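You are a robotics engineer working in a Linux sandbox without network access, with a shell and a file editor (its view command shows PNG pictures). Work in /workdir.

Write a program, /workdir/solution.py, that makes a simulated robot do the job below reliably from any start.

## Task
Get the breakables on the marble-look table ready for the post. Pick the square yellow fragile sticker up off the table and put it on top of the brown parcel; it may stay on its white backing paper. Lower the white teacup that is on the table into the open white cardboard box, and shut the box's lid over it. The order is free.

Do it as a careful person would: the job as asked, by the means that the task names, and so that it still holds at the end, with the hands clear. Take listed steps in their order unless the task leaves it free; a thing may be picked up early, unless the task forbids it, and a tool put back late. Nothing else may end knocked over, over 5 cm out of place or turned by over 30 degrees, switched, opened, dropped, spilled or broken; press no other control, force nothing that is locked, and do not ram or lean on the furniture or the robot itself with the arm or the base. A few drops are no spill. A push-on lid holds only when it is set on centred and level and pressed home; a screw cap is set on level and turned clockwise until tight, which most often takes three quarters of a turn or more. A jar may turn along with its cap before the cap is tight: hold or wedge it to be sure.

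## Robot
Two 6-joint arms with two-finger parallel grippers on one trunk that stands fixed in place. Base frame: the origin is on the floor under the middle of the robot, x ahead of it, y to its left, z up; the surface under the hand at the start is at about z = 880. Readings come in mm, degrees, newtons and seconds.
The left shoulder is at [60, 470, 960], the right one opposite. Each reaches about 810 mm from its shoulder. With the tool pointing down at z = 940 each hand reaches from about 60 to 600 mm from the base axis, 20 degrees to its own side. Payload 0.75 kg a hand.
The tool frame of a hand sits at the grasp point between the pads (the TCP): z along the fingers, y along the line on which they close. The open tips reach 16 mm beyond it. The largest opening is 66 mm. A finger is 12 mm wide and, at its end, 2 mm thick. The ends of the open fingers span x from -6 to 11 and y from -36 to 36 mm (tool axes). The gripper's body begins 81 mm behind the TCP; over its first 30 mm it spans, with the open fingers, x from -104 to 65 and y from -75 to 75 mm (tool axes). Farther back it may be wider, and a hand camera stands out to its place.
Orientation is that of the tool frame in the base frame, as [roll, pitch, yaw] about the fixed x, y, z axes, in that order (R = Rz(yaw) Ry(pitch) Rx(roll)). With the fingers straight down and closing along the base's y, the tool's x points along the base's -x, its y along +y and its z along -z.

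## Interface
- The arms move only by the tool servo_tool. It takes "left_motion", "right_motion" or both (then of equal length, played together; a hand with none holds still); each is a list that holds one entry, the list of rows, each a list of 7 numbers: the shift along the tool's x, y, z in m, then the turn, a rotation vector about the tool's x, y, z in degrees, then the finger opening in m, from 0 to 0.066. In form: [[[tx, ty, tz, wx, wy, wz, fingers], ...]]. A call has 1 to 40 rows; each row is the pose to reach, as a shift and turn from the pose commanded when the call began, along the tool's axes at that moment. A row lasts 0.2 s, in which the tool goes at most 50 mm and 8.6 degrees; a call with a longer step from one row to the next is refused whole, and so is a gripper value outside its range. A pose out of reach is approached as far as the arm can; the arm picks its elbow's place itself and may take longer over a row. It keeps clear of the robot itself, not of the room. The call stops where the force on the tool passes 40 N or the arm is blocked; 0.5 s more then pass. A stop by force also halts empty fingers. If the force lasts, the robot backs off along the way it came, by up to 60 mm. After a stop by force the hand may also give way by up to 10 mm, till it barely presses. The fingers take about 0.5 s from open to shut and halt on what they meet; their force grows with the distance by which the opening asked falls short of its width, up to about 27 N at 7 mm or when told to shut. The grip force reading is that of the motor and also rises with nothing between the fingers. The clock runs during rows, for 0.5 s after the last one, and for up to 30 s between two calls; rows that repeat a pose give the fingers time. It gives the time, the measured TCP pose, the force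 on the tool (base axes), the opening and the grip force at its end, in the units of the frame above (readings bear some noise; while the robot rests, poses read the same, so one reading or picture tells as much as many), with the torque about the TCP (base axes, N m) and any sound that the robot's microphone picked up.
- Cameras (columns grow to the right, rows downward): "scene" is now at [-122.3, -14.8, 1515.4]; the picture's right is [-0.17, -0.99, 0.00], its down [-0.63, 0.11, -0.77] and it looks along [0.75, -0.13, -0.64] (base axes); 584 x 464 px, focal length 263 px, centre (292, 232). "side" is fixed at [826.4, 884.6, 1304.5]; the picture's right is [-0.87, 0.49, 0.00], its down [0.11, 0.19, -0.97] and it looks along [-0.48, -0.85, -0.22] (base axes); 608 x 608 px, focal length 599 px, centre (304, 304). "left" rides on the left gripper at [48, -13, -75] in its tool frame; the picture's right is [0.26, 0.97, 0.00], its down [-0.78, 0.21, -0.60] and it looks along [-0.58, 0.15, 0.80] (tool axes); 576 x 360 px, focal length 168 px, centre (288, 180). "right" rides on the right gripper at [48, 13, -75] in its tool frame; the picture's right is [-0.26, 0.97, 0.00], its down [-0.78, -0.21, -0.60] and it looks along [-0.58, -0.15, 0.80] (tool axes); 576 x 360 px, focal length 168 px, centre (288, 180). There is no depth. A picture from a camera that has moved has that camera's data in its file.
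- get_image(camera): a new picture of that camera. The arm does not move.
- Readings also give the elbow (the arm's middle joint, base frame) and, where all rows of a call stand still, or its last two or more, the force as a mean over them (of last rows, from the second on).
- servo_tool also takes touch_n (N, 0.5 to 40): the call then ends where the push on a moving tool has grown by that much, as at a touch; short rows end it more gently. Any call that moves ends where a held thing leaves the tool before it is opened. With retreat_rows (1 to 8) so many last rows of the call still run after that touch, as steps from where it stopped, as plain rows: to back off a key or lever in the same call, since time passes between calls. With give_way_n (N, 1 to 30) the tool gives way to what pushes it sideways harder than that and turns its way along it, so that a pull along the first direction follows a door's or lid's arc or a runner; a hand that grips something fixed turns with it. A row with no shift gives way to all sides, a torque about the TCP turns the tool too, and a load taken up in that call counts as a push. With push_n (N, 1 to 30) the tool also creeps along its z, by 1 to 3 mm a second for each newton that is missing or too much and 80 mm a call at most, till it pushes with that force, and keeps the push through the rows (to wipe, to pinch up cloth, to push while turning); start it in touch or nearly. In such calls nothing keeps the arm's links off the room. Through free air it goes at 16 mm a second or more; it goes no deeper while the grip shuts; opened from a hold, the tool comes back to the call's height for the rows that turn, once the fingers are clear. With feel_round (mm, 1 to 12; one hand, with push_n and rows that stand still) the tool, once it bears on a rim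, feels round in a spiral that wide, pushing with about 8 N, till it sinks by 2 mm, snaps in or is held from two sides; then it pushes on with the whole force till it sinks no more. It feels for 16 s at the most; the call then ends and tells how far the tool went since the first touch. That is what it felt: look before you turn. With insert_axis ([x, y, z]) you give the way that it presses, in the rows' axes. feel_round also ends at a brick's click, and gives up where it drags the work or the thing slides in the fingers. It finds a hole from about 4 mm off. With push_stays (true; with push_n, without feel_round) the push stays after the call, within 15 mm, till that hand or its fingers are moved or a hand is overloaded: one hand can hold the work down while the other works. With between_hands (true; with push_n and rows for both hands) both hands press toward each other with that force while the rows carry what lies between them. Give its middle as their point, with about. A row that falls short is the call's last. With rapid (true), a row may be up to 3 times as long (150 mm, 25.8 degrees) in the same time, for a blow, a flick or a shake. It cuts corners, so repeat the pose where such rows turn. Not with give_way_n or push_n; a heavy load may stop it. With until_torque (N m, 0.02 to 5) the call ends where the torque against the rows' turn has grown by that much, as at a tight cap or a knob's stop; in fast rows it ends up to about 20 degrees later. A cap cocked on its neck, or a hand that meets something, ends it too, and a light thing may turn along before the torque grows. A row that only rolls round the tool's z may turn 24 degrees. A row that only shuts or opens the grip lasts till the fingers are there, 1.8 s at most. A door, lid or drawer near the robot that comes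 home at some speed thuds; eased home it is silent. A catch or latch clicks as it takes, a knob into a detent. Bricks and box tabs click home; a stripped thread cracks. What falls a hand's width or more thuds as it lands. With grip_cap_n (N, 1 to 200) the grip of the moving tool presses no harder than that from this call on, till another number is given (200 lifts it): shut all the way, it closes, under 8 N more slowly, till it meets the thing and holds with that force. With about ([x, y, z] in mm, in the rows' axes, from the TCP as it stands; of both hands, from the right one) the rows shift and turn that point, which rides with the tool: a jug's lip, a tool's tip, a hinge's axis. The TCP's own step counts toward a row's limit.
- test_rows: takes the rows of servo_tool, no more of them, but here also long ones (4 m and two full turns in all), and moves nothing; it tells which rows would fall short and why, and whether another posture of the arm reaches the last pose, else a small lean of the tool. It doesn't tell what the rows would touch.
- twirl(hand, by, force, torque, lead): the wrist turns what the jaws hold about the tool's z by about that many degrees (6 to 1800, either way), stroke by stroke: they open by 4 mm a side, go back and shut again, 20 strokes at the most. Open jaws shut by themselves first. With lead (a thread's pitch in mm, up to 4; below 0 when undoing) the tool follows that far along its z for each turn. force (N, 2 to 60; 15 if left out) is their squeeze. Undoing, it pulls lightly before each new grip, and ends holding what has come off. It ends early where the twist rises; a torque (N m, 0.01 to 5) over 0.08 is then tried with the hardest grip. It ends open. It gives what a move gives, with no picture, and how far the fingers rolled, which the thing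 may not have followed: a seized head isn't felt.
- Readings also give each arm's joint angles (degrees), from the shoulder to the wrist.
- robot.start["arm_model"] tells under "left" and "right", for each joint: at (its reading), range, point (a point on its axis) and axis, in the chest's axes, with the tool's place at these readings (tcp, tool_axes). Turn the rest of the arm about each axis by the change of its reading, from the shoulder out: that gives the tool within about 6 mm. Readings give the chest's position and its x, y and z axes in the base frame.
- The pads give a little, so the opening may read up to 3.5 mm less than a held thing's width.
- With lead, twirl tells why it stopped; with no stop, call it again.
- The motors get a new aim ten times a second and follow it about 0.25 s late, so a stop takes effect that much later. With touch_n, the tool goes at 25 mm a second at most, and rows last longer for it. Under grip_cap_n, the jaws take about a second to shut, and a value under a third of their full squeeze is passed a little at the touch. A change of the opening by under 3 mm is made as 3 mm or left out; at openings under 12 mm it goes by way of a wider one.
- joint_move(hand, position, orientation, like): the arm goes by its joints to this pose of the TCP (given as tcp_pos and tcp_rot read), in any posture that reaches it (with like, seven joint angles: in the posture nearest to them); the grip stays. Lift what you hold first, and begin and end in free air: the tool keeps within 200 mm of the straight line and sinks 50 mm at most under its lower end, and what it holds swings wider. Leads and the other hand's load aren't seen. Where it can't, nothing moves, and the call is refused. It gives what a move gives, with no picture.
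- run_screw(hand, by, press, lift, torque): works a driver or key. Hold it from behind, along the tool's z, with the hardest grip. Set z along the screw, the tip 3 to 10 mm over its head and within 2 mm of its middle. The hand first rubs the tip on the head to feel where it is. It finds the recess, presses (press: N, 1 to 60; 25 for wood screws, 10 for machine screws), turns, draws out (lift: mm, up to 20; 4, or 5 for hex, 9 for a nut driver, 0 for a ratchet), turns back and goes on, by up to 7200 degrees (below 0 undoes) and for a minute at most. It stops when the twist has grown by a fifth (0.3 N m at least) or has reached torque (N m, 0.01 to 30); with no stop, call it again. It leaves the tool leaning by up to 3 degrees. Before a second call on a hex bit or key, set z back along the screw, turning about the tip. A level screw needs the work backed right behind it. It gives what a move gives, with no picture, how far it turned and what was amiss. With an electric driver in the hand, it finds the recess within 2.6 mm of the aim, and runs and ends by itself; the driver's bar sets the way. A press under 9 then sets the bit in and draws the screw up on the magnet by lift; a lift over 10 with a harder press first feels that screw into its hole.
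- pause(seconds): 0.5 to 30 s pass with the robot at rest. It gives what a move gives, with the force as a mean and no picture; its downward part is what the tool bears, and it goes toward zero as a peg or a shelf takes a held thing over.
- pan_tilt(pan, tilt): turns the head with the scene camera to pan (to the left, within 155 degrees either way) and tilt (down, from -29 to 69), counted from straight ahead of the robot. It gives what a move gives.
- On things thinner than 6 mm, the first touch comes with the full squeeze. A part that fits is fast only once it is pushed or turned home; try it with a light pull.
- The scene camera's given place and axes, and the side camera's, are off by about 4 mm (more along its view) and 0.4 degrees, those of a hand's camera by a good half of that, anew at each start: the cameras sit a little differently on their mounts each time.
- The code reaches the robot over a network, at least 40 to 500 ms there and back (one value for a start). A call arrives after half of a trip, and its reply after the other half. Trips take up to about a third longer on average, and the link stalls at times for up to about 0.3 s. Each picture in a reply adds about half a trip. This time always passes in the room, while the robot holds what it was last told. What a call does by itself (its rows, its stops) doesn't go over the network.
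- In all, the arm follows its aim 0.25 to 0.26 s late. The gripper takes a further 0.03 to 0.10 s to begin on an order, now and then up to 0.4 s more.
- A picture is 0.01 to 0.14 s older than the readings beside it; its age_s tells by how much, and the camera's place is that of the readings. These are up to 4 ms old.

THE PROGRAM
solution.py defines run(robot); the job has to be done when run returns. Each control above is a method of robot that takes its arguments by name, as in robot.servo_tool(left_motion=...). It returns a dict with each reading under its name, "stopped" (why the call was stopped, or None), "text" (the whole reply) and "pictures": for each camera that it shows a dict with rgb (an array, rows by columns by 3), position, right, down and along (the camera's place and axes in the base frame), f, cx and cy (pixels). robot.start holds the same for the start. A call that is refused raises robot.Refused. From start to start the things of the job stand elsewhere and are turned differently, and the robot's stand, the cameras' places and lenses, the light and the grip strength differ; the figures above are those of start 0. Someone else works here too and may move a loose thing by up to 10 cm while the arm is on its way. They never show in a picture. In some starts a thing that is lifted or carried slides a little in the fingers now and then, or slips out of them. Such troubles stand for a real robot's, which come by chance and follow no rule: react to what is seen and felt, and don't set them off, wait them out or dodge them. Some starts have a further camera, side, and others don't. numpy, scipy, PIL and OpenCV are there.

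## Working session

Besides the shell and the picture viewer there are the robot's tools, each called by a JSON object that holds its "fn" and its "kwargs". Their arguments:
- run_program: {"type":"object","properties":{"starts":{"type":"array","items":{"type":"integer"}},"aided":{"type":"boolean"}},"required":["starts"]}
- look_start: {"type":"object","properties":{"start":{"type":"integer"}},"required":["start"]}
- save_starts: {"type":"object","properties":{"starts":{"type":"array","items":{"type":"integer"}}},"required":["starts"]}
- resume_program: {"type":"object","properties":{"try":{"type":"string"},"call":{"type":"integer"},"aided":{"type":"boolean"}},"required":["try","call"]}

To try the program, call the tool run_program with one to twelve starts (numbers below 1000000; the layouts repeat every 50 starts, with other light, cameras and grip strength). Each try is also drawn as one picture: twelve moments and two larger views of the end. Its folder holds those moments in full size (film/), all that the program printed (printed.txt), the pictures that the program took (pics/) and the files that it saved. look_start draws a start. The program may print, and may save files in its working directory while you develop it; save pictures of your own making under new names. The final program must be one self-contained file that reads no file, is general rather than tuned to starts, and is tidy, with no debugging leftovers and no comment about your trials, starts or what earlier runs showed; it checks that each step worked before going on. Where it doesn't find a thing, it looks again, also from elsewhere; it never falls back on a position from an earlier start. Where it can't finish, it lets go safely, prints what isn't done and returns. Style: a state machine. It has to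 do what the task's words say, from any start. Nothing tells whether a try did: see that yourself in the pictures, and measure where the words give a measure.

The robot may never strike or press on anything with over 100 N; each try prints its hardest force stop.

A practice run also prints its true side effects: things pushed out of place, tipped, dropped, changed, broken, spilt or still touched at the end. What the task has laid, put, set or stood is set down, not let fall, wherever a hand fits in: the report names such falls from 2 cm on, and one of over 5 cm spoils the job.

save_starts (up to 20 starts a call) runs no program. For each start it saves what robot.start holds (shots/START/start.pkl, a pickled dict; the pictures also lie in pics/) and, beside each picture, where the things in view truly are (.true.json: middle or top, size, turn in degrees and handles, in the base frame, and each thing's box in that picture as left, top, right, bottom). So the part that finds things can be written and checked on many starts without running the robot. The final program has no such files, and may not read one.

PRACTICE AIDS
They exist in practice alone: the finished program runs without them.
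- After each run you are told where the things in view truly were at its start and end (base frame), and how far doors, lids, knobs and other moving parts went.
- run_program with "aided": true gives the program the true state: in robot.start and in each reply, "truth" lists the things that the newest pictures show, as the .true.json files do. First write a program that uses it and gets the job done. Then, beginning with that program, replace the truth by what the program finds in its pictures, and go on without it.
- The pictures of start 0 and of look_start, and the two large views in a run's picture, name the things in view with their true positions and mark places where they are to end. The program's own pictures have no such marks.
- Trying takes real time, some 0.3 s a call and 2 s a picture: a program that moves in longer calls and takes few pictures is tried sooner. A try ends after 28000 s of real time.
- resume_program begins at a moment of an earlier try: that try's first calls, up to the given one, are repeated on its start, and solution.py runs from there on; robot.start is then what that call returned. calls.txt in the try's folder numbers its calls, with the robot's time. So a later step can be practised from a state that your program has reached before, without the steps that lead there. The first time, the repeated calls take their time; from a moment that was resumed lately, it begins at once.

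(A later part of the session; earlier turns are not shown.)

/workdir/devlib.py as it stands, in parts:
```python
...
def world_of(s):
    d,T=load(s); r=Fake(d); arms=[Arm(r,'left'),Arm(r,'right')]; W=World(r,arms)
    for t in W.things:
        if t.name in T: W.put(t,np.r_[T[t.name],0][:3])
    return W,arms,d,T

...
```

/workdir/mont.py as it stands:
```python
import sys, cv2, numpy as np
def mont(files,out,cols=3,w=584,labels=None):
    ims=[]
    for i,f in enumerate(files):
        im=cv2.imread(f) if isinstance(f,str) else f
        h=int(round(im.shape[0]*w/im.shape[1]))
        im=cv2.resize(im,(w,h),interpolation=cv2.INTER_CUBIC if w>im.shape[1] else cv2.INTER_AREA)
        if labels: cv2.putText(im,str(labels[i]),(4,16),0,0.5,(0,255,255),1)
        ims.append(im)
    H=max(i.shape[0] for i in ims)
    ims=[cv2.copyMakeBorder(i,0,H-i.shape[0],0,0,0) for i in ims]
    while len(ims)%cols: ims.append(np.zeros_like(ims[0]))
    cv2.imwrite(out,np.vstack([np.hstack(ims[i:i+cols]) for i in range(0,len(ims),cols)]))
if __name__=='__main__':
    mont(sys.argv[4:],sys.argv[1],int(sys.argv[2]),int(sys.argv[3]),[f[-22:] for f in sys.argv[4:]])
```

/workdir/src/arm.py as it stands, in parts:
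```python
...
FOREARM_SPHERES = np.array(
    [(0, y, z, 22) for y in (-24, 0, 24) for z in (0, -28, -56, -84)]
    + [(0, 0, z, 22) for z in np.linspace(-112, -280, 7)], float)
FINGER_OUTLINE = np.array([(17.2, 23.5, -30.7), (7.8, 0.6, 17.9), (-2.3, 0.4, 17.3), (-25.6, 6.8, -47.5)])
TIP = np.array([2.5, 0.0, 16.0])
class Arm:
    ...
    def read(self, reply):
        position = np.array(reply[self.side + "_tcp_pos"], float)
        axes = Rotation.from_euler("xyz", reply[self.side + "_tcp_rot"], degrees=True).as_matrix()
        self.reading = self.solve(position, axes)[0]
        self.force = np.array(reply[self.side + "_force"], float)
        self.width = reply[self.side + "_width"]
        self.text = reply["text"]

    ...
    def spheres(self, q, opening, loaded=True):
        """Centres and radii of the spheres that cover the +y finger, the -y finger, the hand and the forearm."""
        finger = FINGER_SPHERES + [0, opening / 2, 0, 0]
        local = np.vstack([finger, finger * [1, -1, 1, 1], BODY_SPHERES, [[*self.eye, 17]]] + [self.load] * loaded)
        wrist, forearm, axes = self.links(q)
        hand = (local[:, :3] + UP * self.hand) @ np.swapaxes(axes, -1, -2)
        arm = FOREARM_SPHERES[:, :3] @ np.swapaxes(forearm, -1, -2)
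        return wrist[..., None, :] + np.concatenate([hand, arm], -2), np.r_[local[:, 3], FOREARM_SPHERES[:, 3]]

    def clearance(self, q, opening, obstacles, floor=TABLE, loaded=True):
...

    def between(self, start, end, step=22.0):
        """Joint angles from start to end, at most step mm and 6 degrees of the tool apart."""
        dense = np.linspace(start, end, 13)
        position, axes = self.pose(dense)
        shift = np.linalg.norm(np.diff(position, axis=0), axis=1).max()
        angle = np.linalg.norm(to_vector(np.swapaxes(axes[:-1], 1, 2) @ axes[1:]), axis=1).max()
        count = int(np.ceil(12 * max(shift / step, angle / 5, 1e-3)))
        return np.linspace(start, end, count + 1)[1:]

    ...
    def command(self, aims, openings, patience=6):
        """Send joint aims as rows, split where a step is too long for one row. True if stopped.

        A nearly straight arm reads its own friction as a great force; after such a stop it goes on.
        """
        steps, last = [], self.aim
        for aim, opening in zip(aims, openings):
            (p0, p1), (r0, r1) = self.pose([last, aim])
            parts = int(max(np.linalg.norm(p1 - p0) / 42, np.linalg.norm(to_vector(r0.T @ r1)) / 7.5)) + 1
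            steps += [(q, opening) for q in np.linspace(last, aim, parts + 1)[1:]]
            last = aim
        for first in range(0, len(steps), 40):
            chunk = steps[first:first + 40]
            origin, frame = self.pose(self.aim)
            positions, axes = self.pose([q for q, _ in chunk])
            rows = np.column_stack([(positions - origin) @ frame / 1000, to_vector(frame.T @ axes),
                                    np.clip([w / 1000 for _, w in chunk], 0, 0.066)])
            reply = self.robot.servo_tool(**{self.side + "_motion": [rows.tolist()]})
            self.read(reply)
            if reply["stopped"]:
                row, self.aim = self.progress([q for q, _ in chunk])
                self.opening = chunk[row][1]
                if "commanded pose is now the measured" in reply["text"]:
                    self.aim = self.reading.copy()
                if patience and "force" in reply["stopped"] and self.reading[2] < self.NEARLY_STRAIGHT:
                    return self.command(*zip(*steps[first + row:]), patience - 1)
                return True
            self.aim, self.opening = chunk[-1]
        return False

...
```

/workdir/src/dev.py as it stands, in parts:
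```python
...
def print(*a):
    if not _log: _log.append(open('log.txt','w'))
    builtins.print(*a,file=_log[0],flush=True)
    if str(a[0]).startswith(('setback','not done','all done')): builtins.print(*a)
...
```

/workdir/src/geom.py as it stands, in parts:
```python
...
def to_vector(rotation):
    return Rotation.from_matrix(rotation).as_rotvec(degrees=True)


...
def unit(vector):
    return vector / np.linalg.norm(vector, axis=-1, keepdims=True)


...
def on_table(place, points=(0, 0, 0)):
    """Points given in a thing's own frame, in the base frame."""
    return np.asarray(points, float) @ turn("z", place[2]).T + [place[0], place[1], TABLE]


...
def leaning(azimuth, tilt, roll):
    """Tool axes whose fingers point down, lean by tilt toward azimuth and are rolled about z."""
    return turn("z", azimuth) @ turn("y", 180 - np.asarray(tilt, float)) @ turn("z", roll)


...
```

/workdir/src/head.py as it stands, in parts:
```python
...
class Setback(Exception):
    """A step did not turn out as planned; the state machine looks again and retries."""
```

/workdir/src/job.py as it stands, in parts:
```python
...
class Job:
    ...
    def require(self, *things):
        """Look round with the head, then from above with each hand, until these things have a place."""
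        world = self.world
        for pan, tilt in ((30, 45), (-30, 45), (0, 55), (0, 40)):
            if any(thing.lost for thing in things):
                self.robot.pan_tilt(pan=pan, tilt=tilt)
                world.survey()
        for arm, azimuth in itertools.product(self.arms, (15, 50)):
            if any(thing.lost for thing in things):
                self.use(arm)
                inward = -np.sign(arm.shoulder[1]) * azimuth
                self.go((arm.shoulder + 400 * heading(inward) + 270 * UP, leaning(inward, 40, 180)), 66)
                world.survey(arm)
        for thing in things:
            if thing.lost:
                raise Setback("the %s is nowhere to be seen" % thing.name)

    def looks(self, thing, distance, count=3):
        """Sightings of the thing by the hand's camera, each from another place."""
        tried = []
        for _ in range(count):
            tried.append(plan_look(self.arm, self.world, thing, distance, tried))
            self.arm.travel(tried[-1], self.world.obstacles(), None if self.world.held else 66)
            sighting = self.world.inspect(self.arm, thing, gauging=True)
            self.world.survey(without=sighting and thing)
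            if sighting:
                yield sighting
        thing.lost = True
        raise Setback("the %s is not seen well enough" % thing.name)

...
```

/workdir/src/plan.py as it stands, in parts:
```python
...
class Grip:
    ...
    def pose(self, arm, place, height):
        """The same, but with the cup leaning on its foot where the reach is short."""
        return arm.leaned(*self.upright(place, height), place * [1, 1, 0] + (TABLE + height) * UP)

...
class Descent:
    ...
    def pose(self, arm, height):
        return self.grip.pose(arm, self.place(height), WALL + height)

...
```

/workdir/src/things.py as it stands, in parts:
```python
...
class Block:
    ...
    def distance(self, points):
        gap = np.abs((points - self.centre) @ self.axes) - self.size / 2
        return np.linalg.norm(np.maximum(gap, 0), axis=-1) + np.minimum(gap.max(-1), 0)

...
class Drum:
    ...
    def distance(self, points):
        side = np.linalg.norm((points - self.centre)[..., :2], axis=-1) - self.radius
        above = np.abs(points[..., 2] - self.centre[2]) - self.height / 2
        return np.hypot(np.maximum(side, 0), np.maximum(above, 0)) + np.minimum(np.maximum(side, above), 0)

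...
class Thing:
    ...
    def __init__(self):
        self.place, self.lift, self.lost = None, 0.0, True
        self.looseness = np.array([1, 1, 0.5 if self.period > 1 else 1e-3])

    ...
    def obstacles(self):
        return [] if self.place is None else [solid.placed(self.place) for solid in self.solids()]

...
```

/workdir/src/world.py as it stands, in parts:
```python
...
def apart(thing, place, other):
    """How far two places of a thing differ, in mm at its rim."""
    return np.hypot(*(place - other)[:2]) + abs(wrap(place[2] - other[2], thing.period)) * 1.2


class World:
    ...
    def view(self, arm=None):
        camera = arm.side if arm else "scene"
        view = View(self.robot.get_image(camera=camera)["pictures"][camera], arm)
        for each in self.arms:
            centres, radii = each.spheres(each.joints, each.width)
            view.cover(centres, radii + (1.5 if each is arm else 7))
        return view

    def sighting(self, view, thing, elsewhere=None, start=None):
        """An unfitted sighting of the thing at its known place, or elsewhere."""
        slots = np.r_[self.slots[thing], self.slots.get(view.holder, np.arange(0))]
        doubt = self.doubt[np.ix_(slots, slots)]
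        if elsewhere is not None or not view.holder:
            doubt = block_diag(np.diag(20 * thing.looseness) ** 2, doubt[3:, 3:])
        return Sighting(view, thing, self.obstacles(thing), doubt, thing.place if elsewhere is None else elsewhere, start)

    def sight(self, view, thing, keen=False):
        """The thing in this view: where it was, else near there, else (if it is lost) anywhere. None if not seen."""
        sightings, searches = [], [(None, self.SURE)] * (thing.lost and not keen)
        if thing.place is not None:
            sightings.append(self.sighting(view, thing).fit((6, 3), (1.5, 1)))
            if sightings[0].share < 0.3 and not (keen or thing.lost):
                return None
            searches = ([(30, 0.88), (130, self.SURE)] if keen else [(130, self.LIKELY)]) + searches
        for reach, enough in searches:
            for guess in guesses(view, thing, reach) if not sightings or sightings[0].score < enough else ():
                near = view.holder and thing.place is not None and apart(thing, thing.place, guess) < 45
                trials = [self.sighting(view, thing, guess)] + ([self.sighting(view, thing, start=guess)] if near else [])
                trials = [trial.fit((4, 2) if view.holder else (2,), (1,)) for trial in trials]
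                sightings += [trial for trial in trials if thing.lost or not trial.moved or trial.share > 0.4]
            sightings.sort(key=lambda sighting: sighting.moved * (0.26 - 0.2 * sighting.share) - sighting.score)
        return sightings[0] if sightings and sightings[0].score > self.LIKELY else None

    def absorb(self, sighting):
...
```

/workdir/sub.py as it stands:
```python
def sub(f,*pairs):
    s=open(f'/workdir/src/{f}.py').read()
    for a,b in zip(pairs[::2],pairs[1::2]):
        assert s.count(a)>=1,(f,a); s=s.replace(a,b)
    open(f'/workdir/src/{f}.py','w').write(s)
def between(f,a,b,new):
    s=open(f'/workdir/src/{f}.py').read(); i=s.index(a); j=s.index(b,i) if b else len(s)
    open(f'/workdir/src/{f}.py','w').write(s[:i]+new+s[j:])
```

```bash
cd /workdir && cat devlib.py t17.py t18.py t22.py | cut -c1-220
```

```text
import numpy as np,cv2,time,sys,pickle,glob,json
for f in('head','geom','things','arm','vision','world','plan'): exec(open(f'/workdir/src/{f}.py').read())
np.set_printoptions(precision=1,suppress=True,linewidth=200)
from truthlib import load
from mont import mont
class Fake:
    def __init__(s,d): s.start=d
def arms_of(d):
    r=Fake(d); return [Arm(r,'left'),Arm(r,'right')]
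def view_of(d,cam,arms):
    h={a.side:a for a in arms}.get(cam); v=View(d['pictures'][cam],h)
    for a in arms: v.cover(*a.spheres(a.joints,a.width))
    return v
def draw(pic,sights,c=None,half=200,w=480,free=None):
    v=sights[0].view; c=on_table(sights[0].place,(0,0,50)) if c is None else c
    rel=v.relative(c); uv=v.pixels(rel); k=w/(2*half*v.focal/rel[2]); M=np.array([[k,0,w/2-k*uv[0]],[0,k,w/2-k*uv[1]]])
    im=cv2.warpAffine(pic['rgb'][...,::-1],M,(w,w),flags=cv2.INTER_CUBIC); im=np.clip(255*(im/np.percentile(im,99.5))**.8,0,255).astype(np.uint8)
    fr=cv2.warpAffine(v.free,M,(w,w))<.5; im[fr]=im[fr]*.7+[60,0,0]
    for s,col in zip(sights,[(0,0,255),(0,200,0),(255,0,255),(0,255,255),(255,255,0)]):
        e,_=s.visible(s.thing.edges)
        for u in (v.pixels(s.relative(e[:,0]))-uv)*k+w/2: cv2.circle(im,tuple(u.round().astype(int)),1,col,-1)
    return im
KINDS={'box':Box,'cup':Cup,'parcel':Parcel,'sticker':Sticker,'tape':Tape}

def world_of(s):
    d,T=load(s); r=Fake(d); arms=[Arm(r,'left'),Arm(r,'right')]; W=World(r,arms)
    for t in W.things:
        if t.name in T: W.put(t,np.r_[T[t.name],0][:3])
    return W,arms,d,T

def folder_of(run):
    run=run.rstrip('/'); return (glob.glob(f'/workdir/runs/{run}') or glob.glob(f'/workdir/runs/{run}*'))[0]
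def pic_of(run,name):
    f=glob.glob(f'{folder_of(run)}/pics/{name}*.png')[0]; d=json.load(open(f[:-4]+'.json')); d['rgb']=cv2.imread(f)[...,::-1].copy(); return d
def run_world(run):
    folder=folder_of(run); s=int(folder.split('start')[-1])
    d,T=load(s if glob.glob(f'/workdir/shots/{s}') else s%50)
    for cam in('left','right'): d['pictures'][cam]=pic_of(run,'000_'+cam)
    r=Fake(d); arms=[Arm(r,'left'),Arm(r,'right')]; W=World(r,arms)
    for t in W.things:
        if t.name in T: W.put(t,np.r_[T[t.name],0][:3])
    return W,arms,T
def hand_view(pic,arm,width=66):
    v=View(pic,arm); arm.reading=v.reading; c,r=arm.spheres(arm.joints,width); v.cover(c,r+1.5); return v
from devlib import *
def gaps(w,arm,W):
    o=[]
    for h in(0,40,70,85,100):
        p,a=w.pose(arm,h); q=arm.solve(p,a)[0]; L=w.grip.load(); c=p+L[:,:3]@a.T
        o.append((arm.clearance(q,16,W.obstacles(W.cup)),min((s.distance(c)-L[:,3]).min() for s in W.box.obstacles()),np.degrees(np.arccos(min(a[:,2]@w.grip.axes[:,2],1)))))
    return np.array(o).round().astype(int)
for s in map(int,sys.argv[1:]) if sys.argv[1:] else range(40):
    W,arms,d,T=world_of(s); arm=arms[1]; t0=time.time()
    w=plan_descent(arm,W)
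    if w: g=gaps(w,arm,W); print(s,w.numbers.round().astype(int),'hand',g[:,0],'cup',g[:,1].min(),'lean',g[[0,-1],2],'%.0fs'%(time.time()-t0),flush=True)
    else: print(s,None)
from devlib import *
from multiprocessing import Pool
def one(s):
    W,arms,d,T=world_of(s); arms=arms[::-1]; W.cup.place=W.box.inside(np.zeros(3)); out=[]; t0=time.time()
    while W.box.lid>0:
        try: arm,st,end=plan_stroke(arms,W)
        except Setback as e: out.append(str(e)); break
        m=judge_strokes(arm,W,Stroke(W.box,st.axes[None],st.spot[None],st.side),W.box.lid,end)[1]
        out.append('%s%d %d,%d t%.0f y%.2f ->%d m%.0f'%(arm.side[0],st.side,*st.spot[:2],np.degrees(np.arccos(-st.axes[2,2])),st.axes[2,1],end,m)); W.box.lid=end
        arms=sorted(arms,key=lambda a:a is not arm)
    return '%d %s %.0fs'%(s,' | '.join(out),time.time()-t0)
with Pool(2) as p:
    for l in p.imap(one,list(map(int,sys.argv[1:])) or range(40)): print(l,flush=True)
from devlib import *
for s in map(int,sys.argv[1:]) if sys.argv[1:] else range(40):
    W,arms,d,T=world_of(s); t0=time.time(); W.box.lid=0
    try:
        arm,p,sl=plan_pinch(arms,W); _,lp,ml=plan_laying(arm,W,p,W.parcel.place,94); pl=sl.goal if sl else W.sticker.place
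        o=f"{arm.side} corner {wrap(p.corner+pl[2]):.0f} skew {p.skew} roll {p.roll} lay {ml:.0f} tilt {lp.tilt} bank {lp.bank}"
        if sl:
            o+=f" SLIDE {sl.goal-sl.start} {sl.arm.side} tilt {np.degrees(np.arccos(-sl.axes[2,2])):.0f} m {sl.merit:.0f}"
            W.sticker.place=pl+[8,-8,5]; o+=' again' if plan_pinch(arms,W)[2] else ''
    except Setback as e: o=e
    print(s,o,'%.0fs'%(time.time()-t0))
```

```bash
cd /workdir && python3 - <<'P'
from sub import *
sub('arm','''FINGER_OUTLINE =''','''UPPER_ARM_SPHERES = np.array([(0, 0, z, 32) for z in (160, 200, 240, 280, 305)], float)
FINGER_OUTLINE =''')
sub('arm','''the hand and the forearm."""''','''the hand and the arm."""''')
sub('arm','''        return wrist[..., None, :] + np.concatenate([hand, arm], -2), np.r_[local[:, 3], FOREARM_SPHERES[:, 3]]
''','''        elbow = wrist - self.fore * forearm[..., 2]
        upper = self.shoulder + UPPER_ARM_SPHERES[:, 2:3] * unit(elbow - self.shoulder)[..., None, :]
        centres = np.concatenate([wrist[..., None, :] + np.concatenate([hand, arm], -2), upper], -2)
        return centres, np.r_[local[:, 3], FOREARM_SPHERES[:, 3], UPPER_ARM_SPHERES[:, 3]]
''')
sub('arm','''    def between(self, start, end, step=22.0):
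        """Joint angles from start to end, at most step mm and 6 degrees of the tool apart."""''','''    def between(self, start, end, step=22.0, swing=5.0):
        """Joint angles from start to end, between which the tool goes at most step mm and swing degrees."""''')
sub('arm','angle / 5, 1e-3','angle / swing, 1e-3')
sub('arm','''            (p0, p1), (r0, r1) = self.pose([last, aim])
            parts = int(max(np.linalg.norm(p1 - p0) / 42, np.linalg.norm(to_vector(r0.T @ r1)) / 7.5)) + 1
            steps += [(q, opening) for q in np.linspace(last, aim, parts + 1)[1:]]
''','''            steps += [(q, opening) for q in self.between(last, aim, 42, 7.5)]
''')
sub('arm','''            self.read(reply)
            if reply["stopped"]:''','''            self.read(reply)
            if "out of reach" in reply["text"]:
                self.aim, self.opening = self.reading.copy(), np.clip(self.width, 0, chunk[-1][1])
                return True
            if reply["stopped"]:''')
sub('things','''        self.place, self.lift, self.lost = None, 0.0, True
''','''        self.place, self.lift, self.lost, self.sought_in_vain = None, 0.0, True, None
''')
sub('world','''            sightings.sort(key=lambda sighting: sighting.moved * (0.26 - 0.2 * sighting.share) - sighting.score)
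        return sightings[0] if sightings and sightings[0].score > self.LIKELY else None
''','''            sightings = [sighting for sighting in sightings if not self.ruled_out(sighting)]
            sightings.sort(key=lambda sighting: sighting.moved * (0.26 - 0.2 * sighting.share) - sighting.score)
        return sightings[0] if sightings and sightings[0].score > self.LIKELY else None

    def ruled_out(self, sighting):
        """Whether what looks like a lost thing is the tape roll, or is where a closer look has found nothing."""
        thing = sighting.thing
        decoys = [self.tape.place] * (thing is not self.tape) + [thing.sought_in_vain] * (not sighting.view.holder)
        return thing.lost and any(np.hypot(*(sighting.place - place)[:2]) < 60 for place in decoys if place is not None)
''')
sub('job','leaning(inward, 40, 180)','leaning(inward, 40, 160)')
sub('job','''        thing.lost = True
        raise Setback("the %s is not seen well enough"''','''        thing.lost, thing.sought_in_vain = True, thing.place
        raise Setback("the %s is not seen well enough"''')
P
grep -n "def sight" -A18 src/world.py | sed -n 9,30p; cat t29.py | head -40
```

```text
161:    def sight(self, view, thing, keen=False):
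162-        """The thing in this view: where it was, else near there, else (if it is lost) anywhere. None if not seen."""
163-        sightings, searches = [], [(None, self.SURE)] * (thing.lost and not keen)
164-        if thing.place is not None:
165-            sightings.append(self.sighting(view, thing).fit((6, 3), (1.5, 1)))
166-            if sightings[0].share < 0.3 and not (keen or thing.lost):
167-                return None
168-            searches = ([(30, 0.88), (130, self.SURE)] if keen else [(130, self.LIKELY)]) + searches
169-        for reach, enough in searches:
170-            for guess in guesses(view, thing, reach) if not sightings or sightings[0].score < enough else ():
171-                near = view.holder and thing.place is not None and apart(thing, thing.place, guess) < 45
172-                trials = [self.sighting(view, thing, guess)] + ([self.sighting(view, thing, start=guess)] if near else [])
173-                trials = [trial.fit((4, 2) if view.holder else (2,), (1,)) for trial in trials]
174-                sightings += [trial for trial in trials if thing.lost or not trial.moved or trial.share > 0.4]
175-            sightings = [sighting for sighting in sightings if not self.ruled_out(sighting)]
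176-            sightings.sort(key=lambda sighting: sighting.moved * (0.26 - 0.2 * sighting.share) - sighting.score)
177-        return sightings[0] if sightings and sightings[0].score > self.LIKELY else None
178-
179-    def ruled_out(self, sighting):
# first survey on shots and on runs' first scene picture
from devlib import *
import os
from multiprocessing import Pool
def one(k):
    if isinstance(k,int):
        d,T=load(k); pic=d['pictures']['scene']; r=Fake(d); arms=[Arm(r,'left'),Arm(r,'right')]
    else:
        s=int(k.split('start')[-1]); d,T=load(s%50); r=Fake(d); arms=[Arm(r,'left'),Arm(r,'right')]
        f=sorted(glob.glob(f'runs/{k}/pics/*_scene.png'))[1]; pic=pic_of(k,os.path.basename(f)[:-4])
        for a in arms: a.reading=a.solve(a.shoulder+[220,0,240],leaning(0,0,0))[0]
    r.get_image=lambda camera:{'pictures':{camera:pic}}
    W=World(r,arms); sc={}; o=W.sight
    def sight(v,t,**kw):
        s=o(v,t,**kw)
        if s: sc[t.name]=(s.score,s.share)
        return s
    W.sight=sight; W.survey(); out=[]
    for t in W.things:
        if t.lost: out.append(f'{t.name}:NONE')
        elif t.name in T:
            e=t.place-np.r_[T[t.name],0][:3]; bad=np.hypot(*e[:2])>28 or abs(wrap(e[2],90 if t.name=='sticker' else t.period))>10
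            if bad or sc[t.name][0]<.66: out.append(f'{t.name}:{"BAD" if bad else "weak"}{t.place.round()}%.2f/%.2f'%sc[t.name])
        elif not(600<t.place[0]<800 and t.place[1]>150) or sc[t.name][0]<.66: out.append(f'{t.name}:?{t.place.round()}%.2f/%.2f'%sc[t.name])
    return k,out
keys=sorted(map(int,os.listdir('shots')))+[os.path.basename(f) for f in sorted(glob.glob('runs/02[4-9]*')+glob.glob('runs/03*'))]
if len(sys.argv)>1: keys=[int(a) if a.isdigit() else a for a in sys.argv[1:]]
with Pool(2) as p:
    for k,out in p.imap(one,keys):
        if out: print(k,*out,flush=True)
print(len(keys))
```

```bash
cd /workdir && python3 - <<'P'
from sub import *
sub('arm','self.reading.copy(), np.clip(self.width, 0, chunk[-1][1])','self.reading.copy(), chunk[-1][1]')
P
python3 - <<'P'
from devlib import *
rows=[]
for s in range(40):
    W,arms,d,T=world_of(s)
    b,c,p,st=W.box.place,W.cup.place,W.parcel.place,W.sticker.place
    def gap(t,u):
        pts=np.random.default_rng(0).uniform(-130,130,(40000,3))*[1,1,.7]+on_table(t.place,(0,0,90))
        ins=np.min([o.distance(pts) for o in t.obstacles()],0)<1.5
        return np.min([o.distance(pts[ins]) for o in u.obstacles()])
    if any(x is None for x in (b,c,p,st)): print(s,'missing',[t.name for t in W.things if t.place is None]); continue
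    rows.append([*arms[1].shoulder,*b[:2],*c[:2],*p[:2],*st[:2],np.hypot(*(b-c)[:2]),np.hypot(*(b-p)[:2]),np.hypot(*(b-st)[:2]),np.hypot(*(p-st)[:2]),np.hypot(*(p-c)[:2]),np.hypot(*(b[:2]-arms[1].shoulder[:2])),np.hypot(*(c[:2]-arms[1].shoulder[:2])),gap(W.cup,W.box),gap(W.parcel,W.box),gap(W.cup,W.parcel)])
R=np.array(rows)
for n,col in zip('shx shy shz bx by cx cy px py sx sy b-c b-p b-s p-s p-c b-sh c-sh gcb gpb gcp'.split(),R.T): print(n,np.percentile(col,[0,10,50,90,100]).round())
P
```

```text
shx [60. 60. 60. 60. 60.]
shy [-470. -470. -470. -470. -470.]
shz [960. 960. 960. 960. 960.]
bx [340. 436. 532. 598. 636.]
by [-484. -436. -252.  -81.   39.]
cx [234. 261. 314. 375. 400.]
cy [-514. -430. -354. -185. -121.]
px [256. 288. 328. 410. 450.]
py [-176.  -78.   93.  240.  371.]
sx [500. 500. 500. 550. 550.]
sy [-30. -30.  20. 175. 220.]
b-c [156. 201. 247. 315. 338.]
b-p [238. 277. 371. 529. 553.]
b-s [165. 204. 307. 439. 464.]
p-s [149. 163. 209. 231. 249.]
p-c [226. 288. 440. 530. 599.]
b-sh [458. 473. 518. 608. 641.]
c-sh [223. 238. 289. 397. 424.]
gcb [ 38.  63. 105. 185. 207.]
gpb [ 31. 100. 177. 335. 381.]
gcp [ 92. 150. 297. 380. 465.]
```

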